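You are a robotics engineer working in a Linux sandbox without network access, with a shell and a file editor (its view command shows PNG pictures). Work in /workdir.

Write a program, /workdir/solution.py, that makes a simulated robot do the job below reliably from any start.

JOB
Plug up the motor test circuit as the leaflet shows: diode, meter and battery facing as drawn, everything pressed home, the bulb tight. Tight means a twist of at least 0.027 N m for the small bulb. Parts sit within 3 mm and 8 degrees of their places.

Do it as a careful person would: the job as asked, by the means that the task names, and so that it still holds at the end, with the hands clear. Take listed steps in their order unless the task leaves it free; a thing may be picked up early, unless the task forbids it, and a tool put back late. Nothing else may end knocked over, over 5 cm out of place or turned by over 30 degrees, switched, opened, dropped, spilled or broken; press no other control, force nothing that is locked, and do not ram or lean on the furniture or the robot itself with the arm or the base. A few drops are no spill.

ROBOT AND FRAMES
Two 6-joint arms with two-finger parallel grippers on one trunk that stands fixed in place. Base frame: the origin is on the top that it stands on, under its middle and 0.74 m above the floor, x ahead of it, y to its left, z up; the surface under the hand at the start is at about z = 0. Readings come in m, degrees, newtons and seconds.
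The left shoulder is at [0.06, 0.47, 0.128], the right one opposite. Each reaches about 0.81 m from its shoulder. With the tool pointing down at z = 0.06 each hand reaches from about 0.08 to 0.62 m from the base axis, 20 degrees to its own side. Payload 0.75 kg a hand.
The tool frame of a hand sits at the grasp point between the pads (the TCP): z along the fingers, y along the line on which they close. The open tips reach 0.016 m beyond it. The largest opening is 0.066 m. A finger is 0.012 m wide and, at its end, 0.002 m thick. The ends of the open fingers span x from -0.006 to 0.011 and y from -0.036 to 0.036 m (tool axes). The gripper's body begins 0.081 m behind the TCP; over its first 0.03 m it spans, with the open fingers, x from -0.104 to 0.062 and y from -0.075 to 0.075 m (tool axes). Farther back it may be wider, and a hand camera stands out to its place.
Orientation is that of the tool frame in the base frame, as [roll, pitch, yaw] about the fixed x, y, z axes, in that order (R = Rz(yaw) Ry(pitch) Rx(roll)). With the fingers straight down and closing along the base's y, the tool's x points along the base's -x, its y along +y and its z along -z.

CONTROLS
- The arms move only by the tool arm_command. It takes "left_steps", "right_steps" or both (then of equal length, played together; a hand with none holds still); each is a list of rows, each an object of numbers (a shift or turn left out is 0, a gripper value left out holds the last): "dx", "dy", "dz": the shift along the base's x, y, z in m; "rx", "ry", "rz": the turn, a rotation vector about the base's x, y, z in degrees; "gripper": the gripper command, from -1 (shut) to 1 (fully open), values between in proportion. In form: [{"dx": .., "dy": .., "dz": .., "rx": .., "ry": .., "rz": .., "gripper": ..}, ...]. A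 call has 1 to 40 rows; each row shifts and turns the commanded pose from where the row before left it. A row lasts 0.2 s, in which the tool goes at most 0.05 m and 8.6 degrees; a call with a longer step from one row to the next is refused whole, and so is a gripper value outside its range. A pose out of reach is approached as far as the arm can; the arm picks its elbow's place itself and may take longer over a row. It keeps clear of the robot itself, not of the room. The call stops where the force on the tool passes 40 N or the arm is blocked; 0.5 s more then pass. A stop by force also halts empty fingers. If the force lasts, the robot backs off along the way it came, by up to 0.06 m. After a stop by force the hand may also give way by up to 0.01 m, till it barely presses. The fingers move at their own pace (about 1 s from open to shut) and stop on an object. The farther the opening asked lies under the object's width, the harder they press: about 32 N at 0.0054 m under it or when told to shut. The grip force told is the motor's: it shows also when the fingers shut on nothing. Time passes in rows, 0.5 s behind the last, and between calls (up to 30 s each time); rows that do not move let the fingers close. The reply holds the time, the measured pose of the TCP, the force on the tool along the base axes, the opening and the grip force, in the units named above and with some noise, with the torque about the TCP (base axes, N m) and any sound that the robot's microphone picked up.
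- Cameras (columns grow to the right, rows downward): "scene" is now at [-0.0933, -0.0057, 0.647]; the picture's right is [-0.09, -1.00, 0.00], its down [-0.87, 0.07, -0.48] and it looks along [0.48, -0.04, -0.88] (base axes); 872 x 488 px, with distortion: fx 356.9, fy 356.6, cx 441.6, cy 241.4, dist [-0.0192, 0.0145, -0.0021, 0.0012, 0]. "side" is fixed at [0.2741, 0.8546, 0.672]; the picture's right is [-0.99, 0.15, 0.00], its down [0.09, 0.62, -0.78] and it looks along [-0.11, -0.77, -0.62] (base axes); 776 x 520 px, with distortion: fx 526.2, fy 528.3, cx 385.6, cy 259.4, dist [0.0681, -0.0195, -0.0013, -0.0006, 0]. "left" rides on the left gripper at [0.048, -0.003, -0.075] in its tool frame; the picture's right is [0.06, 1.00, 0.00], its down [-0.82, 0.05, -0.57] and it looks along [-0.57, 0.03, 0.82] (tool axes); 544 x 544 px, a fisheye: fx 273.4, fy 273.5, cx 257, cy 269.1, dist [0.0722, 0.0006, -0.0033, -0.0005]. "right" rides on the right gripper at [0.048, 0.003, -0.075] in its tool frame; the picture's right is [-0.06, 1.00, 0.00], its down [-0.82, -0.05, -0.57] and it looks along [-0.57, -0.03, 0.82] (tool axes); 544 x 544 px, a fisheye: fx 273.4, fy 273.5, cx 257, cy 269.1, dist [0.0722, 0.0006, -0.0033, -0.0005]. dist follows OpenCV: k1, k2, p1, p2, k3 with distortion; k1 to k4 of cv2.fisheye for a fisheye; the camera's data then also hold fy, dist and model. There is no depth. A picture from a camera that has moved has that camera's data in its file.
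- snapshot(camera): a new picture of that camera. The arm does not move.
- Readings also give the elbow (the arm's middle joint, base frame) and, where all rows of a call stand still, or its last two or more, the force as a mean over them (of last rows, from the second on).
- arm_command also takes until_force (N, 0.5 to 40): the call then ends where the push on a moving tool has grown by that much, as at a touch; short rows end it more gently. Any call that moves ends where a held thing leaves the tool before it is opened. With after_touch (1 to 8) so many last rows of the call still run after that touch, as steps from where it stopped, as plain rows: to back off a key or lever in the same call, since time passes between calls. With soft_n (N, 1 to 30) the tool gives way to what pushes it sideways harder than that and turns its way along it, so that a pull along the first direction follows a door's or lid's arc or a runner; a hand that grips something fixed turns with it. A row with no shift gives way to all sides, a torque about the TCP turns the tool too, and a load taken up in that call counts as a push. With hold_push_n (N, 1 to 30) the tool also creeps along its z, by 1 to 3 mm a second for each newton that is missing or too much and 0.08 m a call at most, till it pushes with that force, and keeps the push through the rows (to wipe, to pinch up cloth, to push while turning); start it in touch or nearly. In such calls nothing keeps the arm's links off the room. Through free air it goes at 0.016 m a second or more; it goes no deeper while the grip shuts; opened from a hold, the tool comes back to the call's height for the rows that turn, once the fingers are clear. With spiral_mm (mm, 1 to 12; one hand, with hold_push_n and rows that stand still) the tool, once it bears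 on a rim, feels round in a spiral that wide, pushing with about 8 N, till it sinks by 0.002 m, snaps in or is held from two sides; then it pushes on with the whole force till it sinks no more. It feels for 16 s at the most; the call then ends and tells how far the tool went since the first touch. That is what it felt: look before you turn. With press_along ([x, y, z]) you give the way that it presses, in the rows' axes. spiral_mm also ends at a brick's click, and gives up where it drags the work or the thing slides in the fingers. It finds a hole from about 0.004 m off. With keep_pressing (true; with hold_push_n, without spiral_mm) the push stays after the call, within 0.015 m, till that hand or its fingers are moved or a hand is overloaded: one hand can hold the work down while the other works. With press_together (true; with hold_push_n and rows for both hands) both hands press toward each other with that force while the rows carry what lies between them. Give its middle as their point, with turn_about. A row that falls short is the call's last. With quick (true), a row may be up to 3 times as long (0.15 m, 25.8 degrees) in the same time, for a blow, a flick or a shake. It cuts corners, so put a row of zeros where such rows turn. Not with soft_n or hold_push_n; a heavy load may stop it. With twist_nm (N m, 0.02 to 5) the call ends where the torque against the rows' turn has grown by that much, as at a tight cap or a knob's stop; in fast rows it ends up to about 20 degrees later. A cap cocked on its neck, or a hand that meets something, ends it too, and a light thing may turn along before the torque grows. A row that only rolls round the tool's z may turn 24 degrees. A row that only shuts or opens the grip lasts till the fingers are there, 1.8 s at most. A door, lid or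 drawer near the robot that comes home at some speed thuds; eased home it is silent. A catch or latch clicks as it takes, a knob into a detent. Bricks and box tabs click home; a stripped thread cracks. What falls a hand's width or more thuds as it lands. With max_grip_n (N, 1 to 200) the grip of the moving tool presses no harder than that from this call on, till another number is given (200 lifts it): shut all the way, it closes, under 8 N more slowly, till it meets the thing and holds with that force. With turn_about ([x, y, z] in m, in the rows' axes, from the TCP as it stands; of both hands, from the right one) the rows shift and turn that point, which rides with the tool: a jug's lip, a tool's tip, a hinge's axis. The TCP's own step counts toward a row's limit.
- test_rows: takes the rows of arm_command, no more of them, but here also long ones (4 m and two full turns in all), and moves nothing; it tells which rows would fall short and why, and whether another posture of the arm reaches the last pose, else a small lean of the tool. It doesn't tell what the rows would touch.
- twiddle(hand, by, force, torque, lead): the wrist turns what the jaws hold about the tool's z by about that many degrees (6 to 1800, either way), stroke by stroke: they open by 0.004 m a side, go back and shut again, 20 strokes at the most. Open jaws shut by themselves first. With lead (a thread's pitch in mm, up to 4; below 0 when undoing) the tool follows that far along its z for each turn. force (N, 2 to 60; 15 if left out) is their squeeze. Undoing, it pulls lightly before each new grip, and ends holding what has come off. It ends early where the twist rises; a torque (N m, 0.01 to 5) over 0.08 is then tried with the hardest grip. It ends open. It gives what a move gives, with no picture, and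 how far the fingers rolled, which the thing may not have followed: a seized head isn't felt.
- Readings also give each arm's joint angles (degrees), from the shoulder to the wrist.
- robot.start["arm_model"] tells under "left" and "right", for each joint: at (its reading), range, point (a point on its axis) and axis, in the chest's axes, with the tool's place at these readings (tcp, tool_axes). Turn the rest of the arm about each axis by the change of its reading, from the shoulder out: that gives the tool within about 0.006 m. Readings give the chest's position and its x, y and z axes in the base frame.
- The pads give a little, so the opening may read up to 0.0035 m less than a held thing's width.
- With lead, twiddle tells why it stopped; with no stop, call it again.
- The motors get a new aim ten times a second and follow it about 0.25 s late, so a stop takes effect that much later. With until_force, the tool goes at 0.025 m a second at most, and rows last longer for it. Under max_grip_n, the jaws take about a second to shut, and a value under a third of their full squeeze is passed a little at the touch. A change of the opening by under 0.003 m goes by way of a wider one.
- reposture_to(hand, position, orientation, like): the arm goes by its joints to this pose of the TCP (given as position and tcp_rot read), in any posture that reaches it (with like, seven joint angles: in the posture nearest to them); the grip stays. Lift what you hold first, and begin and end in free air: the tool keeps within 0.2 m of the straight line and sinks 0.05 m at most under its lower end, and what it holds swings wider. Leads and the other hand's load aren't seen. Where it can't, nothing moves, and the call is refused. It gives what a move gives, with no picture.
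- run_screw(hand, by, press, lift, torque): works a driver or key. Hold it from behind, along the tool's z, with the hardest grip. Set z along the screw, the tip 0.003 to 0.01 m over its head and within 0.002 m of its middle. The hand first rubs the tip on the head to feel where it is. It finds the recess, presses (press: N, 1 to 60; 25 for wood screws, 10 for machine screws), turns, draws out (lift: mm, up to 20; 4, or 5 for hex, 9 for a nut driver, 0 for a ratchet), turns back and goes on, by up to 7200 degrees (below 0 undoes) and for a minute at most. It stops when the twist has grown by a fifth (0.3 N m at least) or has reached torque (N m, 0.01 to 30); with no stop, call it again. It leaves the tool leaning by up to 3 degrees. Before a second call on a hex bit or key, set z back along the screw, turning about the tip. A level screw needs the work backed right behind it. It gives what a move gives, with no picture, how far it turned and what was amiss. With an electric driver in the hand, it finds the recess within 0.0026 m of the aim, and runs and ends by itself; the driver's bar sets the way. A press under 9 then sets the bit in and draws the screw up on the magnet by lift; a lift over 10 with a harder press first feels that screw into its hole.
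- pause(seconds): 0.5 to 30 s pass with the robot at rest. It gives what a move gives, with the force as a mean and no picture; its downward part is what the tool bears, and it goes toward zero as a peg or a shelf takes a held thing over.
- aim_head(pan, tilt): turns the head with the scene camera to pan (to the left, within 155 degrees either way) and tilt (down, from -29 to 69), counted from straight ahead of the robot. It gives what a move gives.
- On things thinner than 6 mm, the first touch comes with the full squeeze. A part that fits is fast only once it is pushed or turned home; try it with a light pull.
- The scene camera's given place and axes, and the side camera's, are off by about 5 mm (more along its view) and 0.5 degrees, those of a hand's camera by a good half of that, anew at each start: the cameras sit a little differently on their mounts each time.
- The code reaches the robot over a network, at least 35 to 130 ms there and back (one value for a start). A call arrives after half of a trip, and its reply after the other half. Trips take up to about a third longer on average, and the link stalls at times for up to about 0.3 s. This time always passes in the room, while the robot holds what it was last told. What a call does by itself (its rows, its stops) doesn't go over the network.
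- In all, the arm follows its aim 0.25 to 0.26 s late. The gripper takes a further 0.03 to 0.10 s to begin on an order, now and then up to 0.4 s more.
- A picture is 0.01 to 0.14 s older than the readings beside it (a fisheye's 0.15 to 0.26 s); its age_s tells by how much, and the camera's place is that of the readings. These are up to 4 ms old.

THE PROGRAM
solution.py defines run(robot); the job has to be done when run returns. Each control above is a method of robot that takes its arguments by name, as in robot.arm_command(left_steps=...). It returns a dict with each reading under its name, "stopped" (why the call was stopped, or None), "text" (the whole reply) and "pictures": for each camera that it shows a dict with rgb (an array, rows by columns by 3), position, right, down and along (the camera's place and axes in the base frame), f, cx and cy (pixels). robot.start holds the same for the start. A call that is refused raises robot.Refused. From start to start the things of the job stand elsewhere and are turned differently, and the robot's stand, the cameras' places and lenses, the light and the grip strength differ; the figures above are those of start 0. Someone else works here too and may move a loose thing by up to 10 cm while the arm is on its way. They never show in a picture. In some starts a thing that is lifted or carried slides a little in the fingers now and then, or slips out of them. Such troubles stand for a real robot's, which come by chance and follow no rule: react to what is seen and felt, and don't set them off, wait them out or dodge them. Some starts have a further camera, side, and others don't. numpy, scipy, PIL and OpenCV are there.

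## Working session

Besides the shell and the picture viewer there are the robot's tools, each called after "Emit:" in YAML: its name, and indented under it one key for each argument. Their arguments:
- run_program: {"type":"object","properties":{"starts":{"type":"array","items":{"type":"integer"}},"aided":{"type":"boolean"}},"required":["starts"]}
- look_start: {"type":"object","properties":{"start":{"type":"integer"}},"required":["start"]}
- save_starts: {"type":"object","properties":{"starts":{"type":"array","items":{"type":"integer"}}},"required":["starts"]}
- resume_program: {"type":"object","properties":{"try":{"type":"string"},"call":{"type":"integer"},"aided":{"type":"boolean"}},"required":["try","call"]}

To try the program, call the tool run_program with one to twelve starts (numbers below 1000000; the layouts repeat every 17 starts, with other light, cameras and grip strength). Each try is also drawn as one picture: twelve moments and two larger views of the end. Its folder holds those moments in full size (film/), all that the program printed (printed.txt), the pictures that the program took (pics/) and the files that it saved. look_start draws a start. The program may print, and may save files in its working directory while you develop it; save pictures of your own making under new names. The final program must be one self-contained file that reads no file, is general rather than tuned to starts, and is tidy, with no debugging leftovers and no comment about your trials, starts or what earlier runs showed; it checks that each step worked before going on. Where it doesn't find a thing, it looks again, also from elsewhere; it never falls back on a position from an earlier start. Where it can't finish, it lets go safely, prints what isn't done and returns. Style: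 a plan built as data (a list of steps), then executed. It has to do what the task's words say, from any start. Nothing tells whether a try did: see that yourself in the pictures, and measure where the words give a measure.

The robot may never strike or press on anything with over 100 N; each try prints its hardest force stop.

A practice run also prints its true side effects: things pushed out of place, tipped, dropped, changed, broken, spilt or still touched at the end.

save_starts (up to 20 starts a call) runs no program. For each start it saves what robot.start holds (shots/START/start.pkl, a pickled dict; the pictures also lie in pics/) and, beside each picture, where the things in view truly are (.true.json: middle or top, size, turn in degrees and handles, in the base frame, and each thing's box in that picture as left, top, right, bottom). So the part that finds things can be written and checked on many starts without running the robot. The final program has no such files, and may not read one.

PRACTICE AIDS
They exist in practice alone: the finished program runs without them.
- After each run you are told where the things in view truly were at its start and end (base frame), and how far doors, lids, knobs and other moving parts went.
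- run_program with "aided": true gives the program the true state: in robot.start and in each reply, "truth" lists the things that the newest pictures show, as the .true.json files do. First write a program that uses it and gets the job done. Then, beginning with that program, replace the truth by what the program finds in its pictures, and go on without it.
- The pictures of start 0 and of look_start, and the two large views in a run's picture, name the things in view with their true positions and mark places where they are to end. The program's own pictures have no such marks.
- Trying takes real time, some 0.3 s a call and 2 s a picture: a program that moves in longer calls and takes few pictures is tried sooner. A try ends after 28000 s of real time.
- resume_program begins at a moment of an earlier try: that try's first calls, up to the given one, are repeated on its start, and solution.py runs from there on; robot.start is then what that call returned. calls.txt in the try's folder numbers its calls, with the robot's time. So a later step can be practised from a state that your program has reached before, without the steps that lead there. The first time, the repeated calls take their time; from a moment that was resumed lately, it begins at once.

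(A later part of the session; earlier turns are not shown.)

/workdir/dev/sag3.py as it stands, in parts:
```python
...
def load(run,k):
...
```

```bash
cd /workdir/dev; cat src/55_calib* src/58_survey*; cat full.py; cat res.sh; cat res.tpl; cat sheet.py pick.py tru.py ins.py
```

```text
# ---------------------------------------------------------------- calibration

RINGS = (SOCKETS.reshape(-1, 1, 3) + [9.5 * MM * Y, -9.5 * MM * Y]).reshape(-1, 3)
LANDMARKS = np.vstack([RINGS, (BLOCKS[:, None] + [9.5 * MM * Y, -9.5 * MM * Y]).reshape(-1, 3)])
# How far a camera may truly be from where the calibrated arm puts it.
WOBBLE = np.r_[[0.5 * MM] * 3, [0.12 * DEG] * 3]


def level_grid(centre, half_length, half_width, pitch):
    """Points on a level rectangle: x along the rows and y along the columns."""
    xs, ys = (np.arange(-round(half / pitch), round(half / pitch) + 1) * pitch for half in (half_length, half_width))
    return lattice(xs, ys, [0]).reshape(len(xs), len(ys), 3) + centre


def drawing(points):
    """The print of the board and the holes of the blocks at these points, black being 1."""
    x, y = np.abs(points[..., 0]) / MM, np.abs(points[..., 1]) / MM
    row, socket = np.minimum(x, np.abs(x - 56)), np.abs(np.abs(y - 72) - 36)
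    gaps = [np.hypot(row, socket - 9.5) - 4.1, np.maximum.reduce([row - 0.7, 9.5 - socket, y - 142]),
            np.maximum(np.abs(y - 142) - 0.7, x - 56),
            np.hypot(np.abs(np.abs(points[..., 0] / MM - 20) - 35) - 35, np.abs(np.abs(y - 275) - 45) - 9.5) - 2.2]
    return np.float32(np.clip(0.5 - np.min(gaps, 0), 0, 1))


def ink(view, points):
    """How much darker than its surroundings the picture is at each point of a level grid."""
    grey = np.float32(view.colours(points)[..., :2].mean(-1))
    size = 2 * round(6 * MM / np.linalg.norm(points[1, 0] - points[0, 0])) + 1
    paper = cv2.morphologyEx(cv2.GaussianBlur(grey, (0, 0), 1), cv2.MORPH_CLOSE,
                             cv2.getStructuringElement(cv2.MORPH_ELLIPSE, (size, size)))
    return np.float32(np.clip((1 - grey / np.maximum(paper, 0.01)) / 0.3, 0, 1) * (paper > 0.45 * np.percentile(paper, 90)))


def best_match(image, pattern, method):
    """The shift of the pattern from the image's middle in rows and columns, and how well it matches there."""
    scores = cv2.matchTemplate(image, pattern, method)
    i, j = np.unravel_index(scores.argmax(), scores.shape)
    if not (0 < i < scores.shape[0] - 1 and 0 < j < scores.shape[1] - 1):
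        return np.zeros(2), 0.0
    fine = [(a - c) / min(2 * (a - 2 * b + c), -1e-9) for a, b, c in (scores[i - 1:i + 2, j], scores[i, j - 1:j + 2])]
    return np.add([i, j], fine) - np.array(scores.shape) // 2, scores[i, j]


def find_board(view):
    """The bench frame, from a view with its camera in the robot's frame: a white oblong on a dark mat."""
    inside = np.abs(level_grid(0 * Z, 0.106, 0.166, 2 * MM)[..., :2]) < [0.09, 0.15]
    found = []
    for yaw in np.arange(-24, 25, 2) * DEG:
        frame = shift([0.33, 0, 0]) @ about(Z, yaw)
        points = apply(frame, level_grid(BOARD_TOP * Z, 0.34, 0.46, 2 * MM).reshape(-1, 3)).reshape(341, -1, 3)
        move, score = best_match(np.float32(view.colours(points).min(-1)), np.float32(inside.all(-1)), cv2.TM_CCOEFF_NORMED)
        found.append((score, frame @ shift([*move * 2 * MM, 0])))
    score, frame = max(found, key=lambda item: item[0])
    return frame if score > 0.55 else None


def board_white(view):
    points = level_grid(BOARD_TOP * Z, 0.08, 0.14, 0.01).reshape(-1, 3)
    return sample(view.rgb, view.pixels(points[view.shows(points)]))


def spot_landmarks(view, reach):
    """The landmarks that the view shows within the reach of where they should be, and their pixels."""
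    pitch, found = 0.5 * MM, []
    for point in LANDMARKS[np.linalg.norm(LANDMARKS - view.eye, axis=1) < 0.3]:
        half = 7 * MM if point[2] == RINGS[0, 2] else 5 * MM
        if view.shows(level_grid(point, half, half, half).reshape(-1, 3)).all():
            move, score = best_match(ink(view, level_grid(point, half + reach, half + reach, pitch)),
                                     drawing(level_grid(point, half, half, pitch)), cv2.TM_CCOEFF_NORMED)
            if score > 0.8:
                found.append(np.r_[point, view.pixels(point + [*move * pitch, 0])])
    found = np.reshape(found, (-1, 5))
    return found[:, :3], found[:, 3:]


def registered(view, reaches, doubt):
    """The view with its camera put where the landmarks show it to be, and those landmarks."""
    better = view
    for reach in reaches:
        points, pixels = spot_landmarks(better, reach)

        def misses(vector):
            return np.r_[(view.pixels(points, view.camera @ nudge(vector)) - pixels).ravel() / 0.3, vector / doubt]
        better = placed(view, view.camera @ nudge(least_squares(misses, np.zeros(6), loss="soft_l1", x_scale=doubt).x))
    good = np.linalg.norm(better.pixels(points) - pixels, axis=1) < 1.0
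    return better, points[good], pixels[good]


def roughly_registered(view):
    """The view with its camera shifted so that the print of the whole board falls into place."""
    seen, meant = ink(view, level_grid(BOARD_TOP * Z, 0.14, 0.2, MM)), drawing(level_grid(BOARD_TOP * Z, 0.09, 0.15, MM))
    move, _ = best_match(cv2.GaussianBlur(seen, (0, 0), 2.5), cv2.GaussianBlur(meant, (0, 0), 2.5), cv2.TM_CCORR)
    return placed(view, shift([*-move * MM, 0]) @ view.camera)


def spot_fingertips(arm, views):
    """The outer corners of the open fingertips in the tool's frame, and their pixels."""
    view = placed(views[0], arm.eye)
    view.rgb = np.max([v.rgb for v in views], 0)
    points, pixels = [], []
    for side in (-1, 1):
        corner = TIP + TIP_WIDTH / 2 * X + side * arm.opening / 2 * Y
        grid = level_grid(corner, 9 * MM, 9 * MM, 0.2 * MM)[:, ::side]
        light = view.colours(grid).mean(-1) ** 2.2
        i, j = np.indices((41, 41)) - 20
        wedge = np.float32(np.clip(np.maximum(-j, i + 0.2 * j) / 2 + 0.5, 0, 1))
        move, score = best_match(np.float32(np.minimum(light, 0.5)), wedge, cv2.TM_CCOEFF_NORMED)
        if score > 0.8:
            points.append(corner)
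            pixels.append(view.pixels(corner + 0.2 * MM * np.array([move[0], side * move[1], 0])))
    return np.reshape(points, (-1, 3)), np.reshape(pixels, (-1, 2))


class Calibration:
    """Fits an arm's stand, the offsets of its joints and the mount of its camera to what that sees."""
    DOUBT = np.r_[0.012, 0.012, 0.0015, [0.005] * 3, 0.04, 0.015, 0.015, [0.04] * 3, [3 * MM] * 3, [0.005] * 3]

    def __init__(self, arm, stand):
        self.arm, self.stand = arm, stand
        self.values, self.sightings = np.zeros(len(self.DOUBT)), []
        self.adopt(self.values)

    def adopt(self, values):
        arm = self.arm
        arm.base = self.stand @ shift(arm.shoulder) @ nudge(values[:6]) @ shift(-arm.shoulder)
        arm.offsets, arm.eye = values[6:12], arm.mount @ nudge(values[12:])

    def add(self, q, view, points, pixels):
        """Takes in landmarks seen at these joint angles, or, with none, points of the hand itself."""
        if len(points):
            slopes = np.array([(view.pixels(points, view.camera @ nudge(step)) - view.pixels(points)).ravel()
                               for step in np.diag(WOBBLE * (q is not None))])
            weights = inverse(np.linalg.cholesky(slopes.T @ slopes + 0.4 ** 2 * np.eye(pixels.size)))
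            self.sightings.append((q, view, points, pixels, weights))
            self.values = least_squares(self.misses, self.values, x_scale=self.DOUBT, method="lm", ftol=1e-3).x
            self.adopt(self.values)

    def misses(self, values):
        self.adopt(values)
        misses = [values / self.DOUBT]
        for q, view, points, pixels, weights in self.sightings:
            camera = self.arm.eye if q is None else self.arm.tool_at(q) @ self.arm.eye
            misses.append(weights @ (view.pixels(points, camera) - pixels).ravel())
        return np.concatenate(misses)


# ---------------------------------------------------------------- finding parts

class Survey:
    """Pictures of the table laid flat on it and blended, to pick out the spots that have a part's colour."""
    PITCH = 2 * MM

    def __init__(self, views):
        self.views = views
        self.points = level_grid(-0.02 * X, 0.3, 0.58, self.PITCH)
        shape = self.points.shape[:2]
        floors = np.max([top * (FIXTURE.gaps(self.points[::2, ::2] + (top - MM) * Z) < 0) for top in (12 * MM, BOARD_TOP)], 0)
        self.points[..., 2] = cv2.blur(cv2.resize(floors, shape[::-1]), (5, 5)) + 14 * MM
        total, weights = np.zeros(self.points.shape), np.zeros(shape)
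        for view in views:
            sight = view.eye - self.points
            sharpness = view.focus[0] * sight[..., 2] ** 2 / np.linalg.norm(sight, axis=-1) ** 3
            weight = view.grid_shows(self.points, 4) * sharpness ** 3
            total += weight[..., None] * view.colours(self.points)
            weights += weight
        self.seen = weights > 0
        self.tone = tones(total / (weights[..., None] + 1))
        self.usual = commonness(self.tone, self.seen)

    def spots(self, kind):
        """Points that look like the part from afar, each with a score, the likeliest first."""
        odds = colour_odds(self.tone, self.usual, kind.colour)
        odds = cv2.GaussianBlur(np.float32(np.maximum(odds + 1, 0) * self.seen), (0, 0), 1)
        filled = cv2.morphologyEx(odds, cv2.MORPH_CLOSE, np.ones((5, 5)))
        span = round((2 * kind.body.radius + 25 * MM) / self.PITCH)
        large = np.maximum(*[cv2.morphologyEx(filled, cv2.MORPH_OPEN, np.ones(bar)) for bar in ((1, span), (span, 1))])
        scores = cv2.GaussianBlur(np.maximum(odds - large, 0), (0, 0), 0.3 * kind.girth / self.PITCH)
        peaks = (scores >= cv2.dilate(scores, np.ones((11, 11)))) & (scores > 0.05)
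        order = np.argsort(-scores[peaks])
        return self.points[peaks][order], scores[peaks][order]

    def likeness(self, kind, point):
        """How well the two best views of a point agree with the part lying there."""
        views = [view for view in self.views if view.shows(level_grid(point, 0.015, 0.015, 0.015)[::2, ::2].reshape(-1, 3)).all()]
        views.sort(key=lambda view: np.linalg.norm(view.eye - point) / view.focus[0] / unit(view.eye - point)[2] ** 0.5)
        return Search(kind, views[:2], point, FIXTURE).resting_poses(np.arange(-12, 13, 3) * MM)[2].max() if views else 0.0

    def leads(self, kind, taken):
        """The points outside the taken solid at which the part may lie, and a score for each."""
        points, scores = self.spots(kind)
        free = np.minimum(taken.gaps(points), taken.gaps(points * [1, 1, 0] + 4 * MM * Z)) > 4 * MM
        free &= scores > 0.15 * scores[free].max(initial=0)
        return [(point, self.likeness(kind, point) + 25 * score) for point, score in zip(points[free][:20], scores[free])]


import sys,importlib.util,traceback,time
def _load(name,path):
    sp=importlib.util.spec_from_file_location(name,path);m=importlib.util.module_from_spec(sp);sys.modules[name]=m;sp.loader.exec_module(m);return m
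tr=_load('trace_dev','/workdir/dev/trace.py');sol=_load('sol','/workdir/dev/sol.py');tr.install(sol);log=tr.log
from sol import *
def run(robot):
    try:sol.run(tr.spy(robot))
    except Exception:log(traceback.format_exc());print(traceback.format_exc()[-500:])
    print('cpu %.0f wall %.0f'%(time.process_time(),time.time()-tr.T0))
# res.sh RUN CALL COUNT [FIRST]
cd /workdir/dev; python3 build.py; sed "s/RUN/$1/; s/CALL/$(printf %03d $2)/; s/COUNT/$3/; s/FIRST/${4:-i}/" res.tpl > ../solution.py
import sys,importlib.util,traceback,time
def _load(name,path):
    sp=importlib.util.spec_from_file_location(name,path);m=importlib.util.module_from_spec(sp);sys.modules[name]=m;sp.loader.exec_module(m);return m
tr=_load('trace_dev','/workdir/dev/trace.py');sol=_load('sol','/workdir/dev/sol.py');tr.install(sol);log=tr.log
from sol import *
def run(robot):
    try:
        w,i=tr.restore(sol,tr.spy(robot),'/workdir/runs/RUN/c/CALL.pkl')
        for step in sol.PLAN[FIRST:][:COUNT]:w.carry_out(step)
    except Exception:log(traceback.format_exc());print(traceback.format_exc()[-500:])
    print('cpu %.0f wall %.0f'%(time.process_time(),time.time()-tr.T0))
import sys,glob,cv2,numpy as np
# sheet.py RUN first last [width]
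fs=[f for f in sorted(glob.glob(f'/workdir/runs/{sys.argv[1]}/f/*.jpg')) if int(sys.argv[2])<=int(f[-7:-4])<=int(sys.argv[3])]
W=1560;rows=[[]]
for f in fs:
    im=cv2.imread(f)
    if sum(i.shape[1] for i in rows[-1])+im.shape[1]>W:rows.append([])
    rows[-1].append(im)
cv2.imwrite('/workdir/v/a.png',np.vstack([np.pad(np.hstack(r),((0,0),(0,W-sum(i.shape[1] for i in r)),(0,0))) for r in rows]))
import sys,cv2,numpy as np
# pick.py run:n,n,n run:n ...
fs=[f'/workdir/runs/{a.split(":")[0]}/f/{int(n):03d}.jpg' for a in sys.argv[1:] for n in a.split(':')[1].split(',')]
W=1560;rows=[[]]
for f in fs:
    im=cv2.imread(f)
    if sum(i.shape[1] for i in rows[-1])+im.shape[1]>W:rows.append([])
    rows[-1].append(im)
cv2.imwrite('/workdir/v/a.png',np.vstack([np.pad(np.hstack(r),((0,0),(0,W-sum(i.shape[1] for i in r)),(0,0))) for r in rows]))
import sys,pickle,numpy as np
# tru.py RUN name first last : truth of parts near the board per call
np.set_printoptions(suppress=True,linewidth=200,precision=1)
run,name,a,b=sys.argv[1],sys.argv[2],float(sys.argv[3]),float(sys.argv[4])
C=np.zeros(3);f=open(f'/workdir/runs/{run}/calls.pkl','rb')
while True:
    try:c,k,r=pickle.load(f)
    except EOFError:break
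    if a<=r['time']<=b and r.get('truth'):
        T=r['truth'];B=[t for t in T if 'board' in t['name']]
        if B:C=np.array(B[0]['centre'])
        print('%.1f'%r['time'],c,{x:y for x,y in k.items() if 'steps' not in x},*['(%d,%d z%d t%d y%d)'%(*np.round((np.array(t['centre'])-C)[:2]*1000),round(t['foot_top_z'][0]*1000),t['tilt'],t['yaw']) for t in T if name in t['name']])
import sys,pickle,numpy as np,re
# ins.py RUN... : truth of the held part just before and after each spiral
for run in sys.argv[1:]:
    f=open(f'/workdir/runs/{run}/calls.pkl','rb');C=[]
    while True:
        try:C.append(pickle.load(f))
        except EOFError:break
    tr=open(f'/workdir/runs/{run}/trace.txt').read().split('\n');print('---',run)
    steps=[(float(l.split()[1]),l.split()) for l in tr if '=====' in l];B=None
    for i,(c,k,r) in enumerate(C):
        b=[t for t in r.get('truth') or [] if 'board' in t['name']]
        if b:B=np.array(b[0]['centre'])
        if 'spiral_mm' in k:
            w=[s for t,s in steps if t<r['time']-.1][-1];j=w.index('cpu');name=w[j-3];row,col=int(w[j-2]),int(w[j-1])
            S=B[:2]+np.array([56-56*row,108-72*col])/1000;out=[]
            for rr in(C[i-1][2],r):
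                P=[t for t in rr.get('truth') or [] if name in t['name'] and ('holder' in t['name'])==(name=='holder') and ('knob' in t['name'])==(name=='knob')]
                if P:
                    t=min(P,key=lambda t:np.linalg.norm(t['centre'][:2]-S));out.append('(%2d,%2d z%3d t%2d y%3d)'%(*np.round((t['centre'][:2]-S)*1000),round(t['foot_top_z'][0]*1000),t['tilt'],(t['yaw']+180)%180-90))
            L=[l for l in tr if l and abs(float(l.split()[1])-r['time'])<40 and float(l.split()[1])<r['time']]
            reg=[l for l in L if 'registered' in l];ih=[l for l in L if 'inhand' in l]
            print('%4d %-9s'%(r['time'],name),*out,'%4.1fs'%(r['time']-C[i-1][2]['time']),r.get('heard','-'),'reg',reg[-1].split('registered')[1].strip() if reg else '',re.sub(r'\s+',' ',ih[-1].split('moved(tool)')[1].split('len')[0]) if ih else '')
```

```bash
cd /workdir; for s in 5 6 7 8 9 10 11 12 13 14 15 16; do echo "--- $s"; grep "SETBACK" runs/022_start$s/trace.txt | cut -c1-110; done
```

```text
--- 5
295 496.4 SETBACK the right arm was stopped: stopped in row 22 (right hand): the arm was blocked (forearm on s
563 977.2 SETBACK the right arm was stopped: stopped in row 7 (right hand): the held thing left the tool; the 
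614 1071.2 SETBACK the fingers missed it
629 1097.6 SETBACK the fingers missed it
644 1125.1 SETBACK the fingers missed it
658 1150.0 SETBACK the fingers missed it
681 1203.5 SETBACK it is not in the hand as it was
697 1230.8 SETBACK the fingers missed it
711 1254.8 SETBACK the fingers missed it
718 1264.4 SETBACK there was no way to its place from where it lay
--- 6
403 683.1 SETBACK it does not sit in its place
722 1221.2 SETBACK it is not to be found
876 1492.7 SETBACK it is not to be found
1032 1762.9 SETBACK it is not to be found
1184 2018.2 SETBACK it is not to be found
--- 7
306 542.8 SETBACK it is not where it was
443 785.8 SETBACK it is not in the hand as it was
462 826.5 SETBACK there was no way to its place from where it lay
483 876.9 SETBACK it is not in the hand as it was
505 919.8 SETBACK there was no way to its place from where it lay
524 956.8 SETBACK it is not in the hand as it was
543 994.3 SETBACK it is not in the hand as it was
562 1031.9 SETBACK there was no way to its place from where it lay
584 1071.0 SETBACK there was no way to its place from where it lay
605 1120.1 SETBACK it is not in the hand as it was
605 1120.1 SETBACK the bulb could not be dealt with
--- 8
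451 770.2 SETBACK it did not go in
--- 9
188 322.5 SETBACK it did not go in
197 340.9 SETBACK the left camera does not see it
206 360.7 SETBACK the left camera does not see it
217 381.7 SETBACK the left camera does not see it
491 849.1 SETBACK it did not go in
501 875.5 SETBACK it did not go in
843 1471.2 SETBACK it did not go in
901 1576.5 SETBACK the right arm was stopped: stopped in row 14 (right hand): the arm was blocked (upper arm o
--- 10
141 252.4 SETBACK it is not where it was
556 938.2 SETBACK it is not in the hand as it was
576 976.8 SETBACK there was no way to its place from where it lay
599 1018.0 SETBACK there was no way to its place from where it lay
618 1056.1 SETBACK there was no way to its place from where it lay
640 1103.1 SETBACK it is not in the hand as it was
659 1140.8 SETBACK there was no way to its place from where it lay
678 1177.8 SETBACK it is not in the hand as it was
699 1217.9 SETBACK it is not in the hand as it was
720 1257.8 SETBACK it is not in the hand as it was
720 1257.8 SETBACK the bulb could not be dealt with
--- 11
150 253.6 SETBACK it is not where it was
560 908.0 SETBACK the right hand is held up
569 924.6 SETBACK there was no way to its place from where it lay
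582 952.2 SETBACK the left arm was stopped: stopped in row 3 (left hand): the force on the tool passed its lim
589 962.5 SETBACK there was no way to its place from where it lay
594 971.1 SETBACK there was no way to its place from where it lay
606 993.4 SETBACK the left arm was stopped: stopped in row 3 (left hand): the force on the tool passed its lim
613 1003.0 SETBACK there was no way to its place from where it lay
618 1011.4 SETBACK there was no way to its place from where it lay
623 1019.8 SETBACK there was no way to its place from where it lay
628 1029.0 SETBACK there was no way to its place from where it lay
628 1029.0 SETBACK the bulb holder could not be dealt with
--- 12
702 1155.4 SETBACK the left hand is held up
740 1243.1 SETBACK it does not sit in its place
--- 13
220 379.8 SETBACK there was no way to its place from where it lay
549 992.3 SETBACK the fingers missed it
563 1018.9 SETBACK the fingers missed it
578 1044.2 SETBACK the fingers missed it
592 1067.1 SETBACK the fingers missed it
607 1096.6 SETBACK the fingers missed it
621 1118.1 SETBACK the fingers missed it
635 1143.5 SETBACK the fingers missed it
651 1176.0 SETBACK the fingers missed it
665 1196.7 SETBACK the fingers missed it
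667 1199.5 SETBACK the propeller could not be dealt with
--- 14
190 323.4 SETBACK it is not where it was
278 479.4 SETBACK it did not go in
285 494.3 SETBACK no way to its place from this grasp
459 779.4 SETBACK it did not go in
594 1010.3 SETBACK it did not go in
915 1592.8 SETBACK the right arm was stopped: stopped in row 15 (right hand): the arm was blocked (upper arm o
--- 15
 44  69.1 SETBACK the right arm was stopped: stopped in row 7 (right hand): the arm was blocked (upper arm on 
--- 16
245 425.4 SETBACK there was no way to its place from where it lay
258 451.1 SETBACK it is not where it was
266 467.4 SETBACK it is not where it was
729 1261.2 SETBACK it is not in the hand as it was
742 1286.5 SETBACK the fingers missed it
761 1321.7 SETBACK the fingers missed it
777 1357.7 SETBACK the fingers missed it
793 1390.6 SETBACK the fingers missed it
```

```bash
cd /workdir; awk '/=====.*meter/{f=1} f' runs/022_start11/trace.txt | cut -c1-200 | grep -v "registered\|leads" | head -90
```

```text
493 811.2 ===== set_in meter 0 0 cpu 110 wall 1509
494 813.1   spread left 66.0 -> 65.8 moved [-0.2 -0.5  2.7] [-0.   0.   0.1]
495 818.9   follow left 1 q [55. 27. 66. -4. 84. 52.] err [ 0.6  0.6 -1.2] [-0.1 -0.1 -0. ]
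497 821.0   follow left 1 q [34. 11. 87. -4. 78. 31.] err [ 0.8 -0.7 -1.3] [-0.1 -0.1  0. ]
499 823.0   follow left 1 q [ 13.  -0. 101.  -4.  75.  11.] err [-0.7 -0.7  1.2] [-0.  -0.3 -0. ]
501 825.1   follow left 1 q [ 32. -25. 126.  -4.  77.  30.] err [-0.3  1.6 -1.1] [0.4 0.6 0.3]
503 827.2   follow left 1 q [ 62.  -3. 105.  -4.  75.  59.] err [-0.3  0.  -0.5] [-0.1 -0.2 -0. ]
505 830.1   follow left 1 q [66.  9. 91.  9. 83.  2.] err [ 0.9 -0.3  0.3] [-0.2 -0.1  0.1]
507 833.4   follow left 1 q [ -7. -27. 106.  -4.  97. -10.] err [-0.9 -0.2 -0.5] [ 0.  -0.2 -0.5]
508 834.6   spread right 66.0 -> 65.8 moved [-0.4  0.1 -0.5] [ 0.  -0.  -0.1]
509 838.0   follow right 1 q [52. 28. 63.  0. 90. 51.] err [ 2.4 -0.6 -0.7] [-0.   0.4 -0.2]
511 840.1   follow right 1 q [31. 13. 84.  0. 83. 30.] err [-0.3  0.9  0.5] [ 0.1 -0.   0.3]
513 842.0   follow right 1 q [11.  3. 99. -0. 79. 10.] err [-0.6 -0.8 -1.4] [-0.1 -0.3  0.2]
515 844.1   follow right 1 q [ 28. -23. 124.   0.  80.  28.] err [-0.6 -0.6  0.6] [-0.1  0.2 -0.3]
517 846.1   follow right 1 q [ 57.  -2. 104.   0.  79.  57.] err [ 1.  -0.8 -0.6] [0.  0.3 0.1]
519 849.0   follow right 1 q [63.  9. 90. 14. 87.  1.] err [-0.7  1.7  0.3] [ 0.3 -0.  -0. ]
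521 852.3   follow right 1 q [ -8. -27. 106.  -0. 102.  -9.] err [-0.8 -0.4  0.8] [-0.   0.2  0.2]
524 855.4   spread left 66.0 -> 65.8 moved [-0.1 -0.  -0. ] [-0.1 -0.  -0.3]
525 858.1   follow left 1 q [ 16.  20.  92. -22.  85. -43.] err [-0.2  0.4  0.6] [0.4 0.4 0.4]
527 861.6   follow left 3 q [ -6.  -6. 124.   9.  46. -46.] err [ 0.4 -0.5 -1.2] [ 0.  -0.4 -0.1]
528 861.6  search #102 meter at [ 86.7 477.2  16.8] tilt 90 score 499 share 0.88 cpu 1.3
528 861.6  route meter 74 311 cost 4.0 l/w46/l0/c0.3+0.0/g6.5 r/w34/l47/c0.3+0.0/g5.0 r/w34/l30/c0.3+1.1/g6.5
529 865.8   follow left 2 q [  1.   8. 111.  -4.  58.  -0.] err [ 0.8 -0.2  1.8] [0.2 0.3 0.1]
530 866.8   spread left 59.0 -> 58.8 moved [-0.5 -0.2 -1.4] [0. 0. 0.]
531 866.8  refit #103 meter moved [0.1 0.5 0.2] [-1.1 -0.1 -0.3] score 492 share 0.95
531 866.8  refit #104 meter moved [ 0.1  0.7 -0.1] [-0.  -0.1 -0.1] score 505 share 0.91
532 869.0   glide left 34 err [-0.3 -0.2 -0.6] [-0.1 -0.1 -0.1] dq [-0.03, -0.05, 0.22, 0.11, -0.3, -0.16]
533 870.2   glide left 7 err [-0.2  0.5  0.6] [-0.  -0.2  0. ] dq [-0.1, -0.23, 0.2, 0.05, -0.21, -0.13]
534 871.0   glide left 5 err [-1.4  0.6 -0.6] [-0.1  0.1  0.1] dq [-0.14, -0.1, 0.31, 0.12, -0.14, -0.07]
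535 871.8   glide left 2 err [-0.2  0.1 -1. ] [ 0.   0.4 -0.2] dq [-0.01, 0.27, -0.17, -0.0, 0.26, -0.18]
536 873.5   shut left 200.0 -> 44.8 moved [ 0.4 -0.4  0.5] [-0.1 -0.  -0. ]
537 875.5   glide left 45 err [ 1.1 -0.4 -0.4] [-0.1 -0.2  0.3] dq [0.01, 0.11, -0.08, 0.11, -0.22, 0.21]
538 875.5  inhand #105 meter True  moved(tool) [-0.6  0.1 -0.4] [ 0.  -0.3 -0.3] score 556 share 0.99 alt [-0.6  0.1 -0.4] [ 0.  -0.4 -0.3] +5 sure 216
539 880.0   follow left 2 q [ 63.   3.  94.  12.  35. 105.] err [ 1.8 -1.2  1.6] [ 0.3  0.1 -0.2]
540 880.0  inhand #106 meter True  moved(tool) [-0.6  0.1 -0.4] [ 0.2 -0.4 -0.3] score 468 share 0.99 alt [-0.7  0.1 -0.4] [ 0.2 -0.4 -0.3] +22 sure 453
541 883.8   follow right 1 q [57. -8. 98. 19. 46. 43.] err [-0.   0.1 -1.2] [ 0.   0.5 -0.4]
542 885.0   spread right 44.0 -> 43.7 moved [-0.2 -0.3  0.6] [-0.4  1.4  0.6]
543 885.0  offered #107 meter moved [ 0.5 -0.6  2.5] [-0.7  0.4 -0.6] score 417 share 0.96
544 886.9   glide right 27 err [-0.6  0.9 -0.7] [ 0.3 -0.1  0.1] dq [0.09, -0.05, 0.36, 0.31, -0.63, -0.35]
545 886.9  offered #108 meter moved [ 0.1 -1.2  3.7] [-1.4  0.5 -0.9] score 410 share 0.97
546 888.8   glide right 13 err [ 1.2 -0.6  0.4] [-0.2  0.  -0.2] dq [-0.09, 0.08, -0.25, -0.33, 0.31, 0.33]
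547 889.9   glide right 8 err [-0.5  1.3  1.4] [ 0.1 -0.3  0.3] dq [0.15, 0.09, -0.3, -0.12, 0.02, -0.14]
548 890.7   glide right 4 err [-0.8 -0.2 -0.4] [ 0.2  0.4 -0. ] dq [-0.07, -0.08, 0.2, 0.55, -0.04, -0.15]
549 891.9   shut right 200.0 -> 32.9 moved [-0.8 -0.1  0.1] [-0.2  0.8  1. ]
550 892.9   spread left 56.0 -> 55.6 moved [0.6 0.1 0.3] [-0.1 -1.1 -1. ]
551 894.9   glide left 70 err [-2.  -1.4  0.8] [-0.5 -0.5 -0.1] dq [0.46, -0.21, 0.35, -0.32, -0.83, 0.17]
552 894.9  inhand #109 meter True  moved(tool) [ 0.4 -0.2 -2. ] [ 0.7  0.4 -0.3] score 469 share 0.99 alt [ 0.5 -0.2 -2. ] [ 0.7  1.2 -0.3] -2 sure 868
553 898.7   follow left 1 q [ -7. -27. 106.  -4.  97. -10.] err [-0.   1.2 -0.5] [ 0.6 -0.5  0.2]
554 902.8   follow right 2 q [ 54.  54.  34.  17.  69. 141.] err [1.1 0.1 0.6] [-0.  -0.2 -0. ]
555 902.8  inhand #110 meter True  moved(tool) [ 0.3 -0.1 -2.1] [ 0.5  0.3 -0.4] score 448 share 0.99 alt [ 0.4 -0.1 -2. ] [ 0.5  0.9 -0.4] -20 sure 1257
556 904.5   glide right 8 err [-0.5 -0.8  0.3] [-0.1 -0.1 -0. ] dq [0.04, -0.34, 0.56, -0.14, -0.17, 0.01]
557 905.7   glide right 8 err [-0.5 -0.8 -1. ] [-0.3  0.  -0.1] dq [0.06, -0.07, 0.22, -0.26, 0.08, 0.19]
558 906.5   glide right 3 err [-0.1  1.   1.2] [ 0.3 -0.2  0. ] dq [0.05, -0.07, -0.0, 0.05, -0.23, -0.05]
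559 907.3   glide right 2 err [1.  0.5 0.1] [ 0.4 -0.1  0.1] dq [-0.11, 0.02, 0.06, 0.29, -0.34, -0.34]
560 908.0   glide right 1 err [-0.   0.5  6.1] [0.2 0.  0.1] dq [-0.02, 0.05, -1.2, 0.03, 1.02, 0.2]
560 908.0 SETBACK the right hand is held up
561 909.2   glide right 14 err [-0.2 -0.  -3.4] [ 0.2 -0.  -0.2] dq [0.01, -0.44, 1.56, 0.18, -1.29, -0.2]
562 909.2  inhand #111 meter True  moved(tool) [ 0.3 -0.1 -2.1] [ 0.4  0.3 -0.4] score 452 share 1.00 alt [ 0.4 -0.1 -2. ] [ 0.4  0.9 -0.4] -15 sure 1637
562 909.2  route meter 1 312 cost 3.2 r/w34/l29/c0.0+0.0/g5.0 r/w34/l29/c0.0+3.2/g6.5
563 911.0   glide right 5 err [-0.8  0.4  0.5] [-0.2 -0.1  0.2] dq [0.12, 0.24, -0.63, -0.26, 0.53, 0.12]
564 912.2   glide right 9 err [-0.5 -0.8 -2. ] [-0.3  0.2  0.3] dq [-0.06, 0.19, -0.06, 0.16, 0.31, -0.26]
565 913.0   glide right 2 err [ 0.5 -0.3 -0.1] [ 0.1  0.1 -0.1] dq [-0.07, -0.02, 0.08, 0.07, -0.07, 0.05]
566 921.0    ! arm_command ['the right went: [0.0003, 0.0017, -0.0055]', 'heard: snap', 'stopped in row 1 (right hand): sank; the commanded pose is now the measured one']
566 921.0   bear right 22 {'spiral_mm': 4} snap went [ -0.7   1.9 -16.2] [ 3.  -1.2  0.1] open 32.9 part z 36.6
567 922.8   spread right 47.0 -> 46.9 moved [-0.   0.   0.1] [-0.   0.   0.1]
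568 924.6   glide right 55 err [-0.9  0.1  8.3] [ 0.6 -0.5  0.1] dq [0.08, -0.94, 0.34, 0.01, -0.18, -0.07]
569 924.6  refit #112 meter moved [-0.5  0.7  1.9] [-1.3  4.  -0.5] score 485 share 0.92
569 924.6  refit #113 meter moved [0.  0.  0.2] [ 0.2 -1.  -0.4] score 75 share 0.63
569 924.6  TRUTH board [0.341, 0.001, 0.024] -90.0 link(-56,-36 z22 t0 y90) meter(56,108 z22 t1 y-90) link(0,107 z22 t0 y-90) diode(56,-37 z22 t2 y-90) link(0,-108 z22 t0 y90) resistor(0,-37 z22 t0 y-
569 924.6 ===== set_in bulb holder 1 1 cpu 118 wall 1680
569 924.6  route bulb holder 0 562 cost inf 
569 924.6 SETBACK there was no way to its place from where it lay
570 928.5   spread left 66.0 -> 65.8 moved [-0.   0.   0.1] [-0.3 -0.6  0.5]
571 932.7   follow right 1 q [ -8. -27. 106.  -0. 101.  -8.] err [ 2.5  0.2 -1.7] [-0.2 -0.4 -0. ]
572 935.7   follow left 1 q [ 37.   6. 107.   5.  49. -31.] err [-0.  1. -2.] [ 0.5  0.6 -0.1]
574 939.4   follow left 3 q [ 56.  26.  80. -28.  82. -62.] err [ 1.  -1.2  1.4] [-0.2 -0.2  0.1]
575 939.4  search #114 bulb holder at [ 67.4 194.5  21.4] tilt 90 score 298 share 0.83 cpu 1.7
575 939.4  route bulb holder 1 562 cost 8.7 l/w36/l30/c1.2+4.4/g2.5 r/w20/l59/c0.5+0.0/g5.0 r/w20/l15/c0.5+0.2/g6.5
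576 944.8   follow left 2 q [ 44.  52.  43. -10. 111. -12.] err [-0.6 -0.8 -2.3] [-0.4 -0.1  0. ]
577 946.0   spread left 41.0 -> 40.9 moved [-0.2  1.1 -2.3] [-0.1 -0.  -0. ]
578 946.0  refit #115 bulb holder moved [-0.7  1.1  0.1] [-0.8 -0.8  0.3] score 326 share 0.88
578 946.0  refit #116 bulb holder moved [-0.7  1.3 -0.9] [ 0.7 -0.7  0.1] score 291 share 0.85
579 948.2   glide left 30 err [1.1 0.1 5.9] [-0.3 -0.1 -0.1] dq [-0.11, -0.45, -0.42, 0.03, 0.54, -0.31]
580 949.8   glide left 14 err [ 2.5 -0.5 10. ] [-1.  -0.8 -0.2] dq [-0.16, -1.2, -0.14, -0.0, 0.07, -0.41]
581 951.2   glide left 14 err [ 4.1 -2.4 12.2] [-1.  -0.8 -0.5] dq [-0.09, -0.8, -1.35, -0.12, 0.83, -0.72]
582 952.2    ! arm_command ['stopped in row 3 (left hand): the force on the tool passed its limit at 40 N (the readings are from after the stop); the commanded pose is now the measured one']
582 952.2 SETBACK the left arm was stopped: stopped in row 3 (left hand): the force on the tool passed its limit at 40 N (the readings are from after the stop); the commanded pose is now the measured 
583 953.2   spread left 46.6 -> 46.5 moved [1.6 2.3 0.3] [-0.   0.   0.1]
584 954.8   glide left 30 err [ 1.6 -2.8  5.3] [-0.7 -0.7 -0. ] dq [0.11, -0.17, -1.02, 0.03, 0.19, 0.09]
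585 956.8   spread left 66.0 -> 65.5 moved [-0.2 -0.1 -0.2] [-0.   0.   0.1]
```

```bash
cd /workdir; python3 dev/pick.py 022_start11:114,115,116 ; ls runs/022_start11 runs/022_start11/pics | head -30; python3 - <<'E'
import json,glob
for f in sorted(glob.glob('/workdir/shots/11/pics/*scene*.true.json')):
    T=json.load(open(f))
    for t in (T if isinstance(T,list) else T.get('things',T)):print({k:v for k,v in t.items() if k not in('box',)})
E
```

```text
runs/022_start11:
c
calls.pkl
calls.txt
d
f
film
film.png
pics
printed.txt
solution.py
trace.txt

runs/022_start11/pics:
000_left.json
000_left.png
000_right.json
000_right.png
000_scene.json
000_scene.png
000_side.json
000_side.png
005_scene.json
005_scene.png
007_left.json
007_left.png
010_left.json
010_left.png
012_left.json
012_left.png
{'name': 'link plug', 'centre': [0.127, 0.161, 0.007], 'size': [0.032, 0.014, 0.036], 'yaw': -38.0, 'tilt': 90, 'foot_top_z': [0.0, 0.014]}
{'name': 'current meter', 'centre': [0.375, 0.408, 0.019], 'size': [0.046, 0.034, 0.038], 'yaw': -78.0, 'tilt': 0, 'foot_top_z': [0.0, 0.038]}
{'name': 'bulb holder', 'centre': [0.407, 0.195, 0.022], 'size': [0.036, 0.02, 0.04], 'yaw': -143.0, 'tilt': 90, 'foot_top_z': [0.012, 0.032]}
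{'name': 'link plug', 'centre': [0.475, 0.367, 0.019], 'size': [0.032, 0.014, 0.036], 'yaw': -101.0, 'tilt': 90, 'foot_top_z': [0.012, 0.026]}
{'name': 'fuse plug', 'centre': [0.155, 0.3, 0.01], 'size': [0.036, 0.02, 0.036], 'yaw': 151.0, 'tilt': 90, 'foot_top_z': [0.0, 0.02]}
{'name': 'battery plug', 'centre': [0.167, 0.133, 0.021], 'size': [0.056, 0.03, 0.043], 'yaw': 7.0, 'tilt': 8, 'foot_top_z': [-0.002, 0.045]}
{'name': 'diode plug', 'centre': [0.274, -0.421, 0.01], 'size': [0.036, 0.02, 0.036], 'yaw': -137.0, 'tilt': 90, 'foot_top_z': [0.0, 0.02]}
{'name': 'link plug', 'centre': [0.321, -0.291, 0.019], 'size': [0.032, 0.014, 0.036], 'yaw': -166.0, 'tilt': 90, 'foot_top_z': [0.012, 0.026]}
{'name': 'resistor plug', 'centre': [0.217, -0.407, 0.018], 'size': [0.036, 0.02, 0.036], 'yaw': 165.0, 'tilt': 180, 'foot_top_z': [0.0, 0.036]}
{'name': 'motor plug', 'centre': [0.454, -0.327, 0.038], 'size': [0.038, 0.034, 0.08], 'yaw': -108.0, 'tilt': 68, 'foot_top_z': [0.007, 0.068]}
{'name': 'link plug', 'centre': [0.409, -0.181, 0.019], 'size': [0.032, 0.014, 0.036], 'yaw': 68.0, 'tilt': 90, 'foot_top_z': [0.012, 0.026]}
{'name': 'speed control', 'centre': [0.131, -0.224, 0.023], 'size': [0.036, 0.03, 0.046], 'yaw': -172.0, 'tilt': 0, 'foot_top_z': [0.0, 0.046]}
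{'name': 'small bulb', 'centre': [0.211, 0.07, 0.026], 'size': [0.015, 0.015, 0.028], 'yaw': -121.0, 'tilt': 0, 'foot_top_z': [0.012, 0.041]}
{'name': 'control knob', 'centre': [0.223, 0.415, 0.008], 'size': [0.022, 0.022, 0.015], 'yaw': 134.0, 'tilt': 0, 'foot_top_z': [0.0, 0.015]}
{'name': 'test propeller', 'centre': [0.224, -0.27, 0.027], 'size': [0.058, 0.062, 0.01], 'yaw': -90.0, 'tilt': 0, 'foot_top_z': [0.022, 0.033]}
{'name': 'motor test board', 'centre': [0.34, 0.0, 0.024], 'size': [0.3, 0.18, 0.024], 'yaw': -90.0, 'tilt': 0, 'foot_top_z': [0.012, 0.036]}
```

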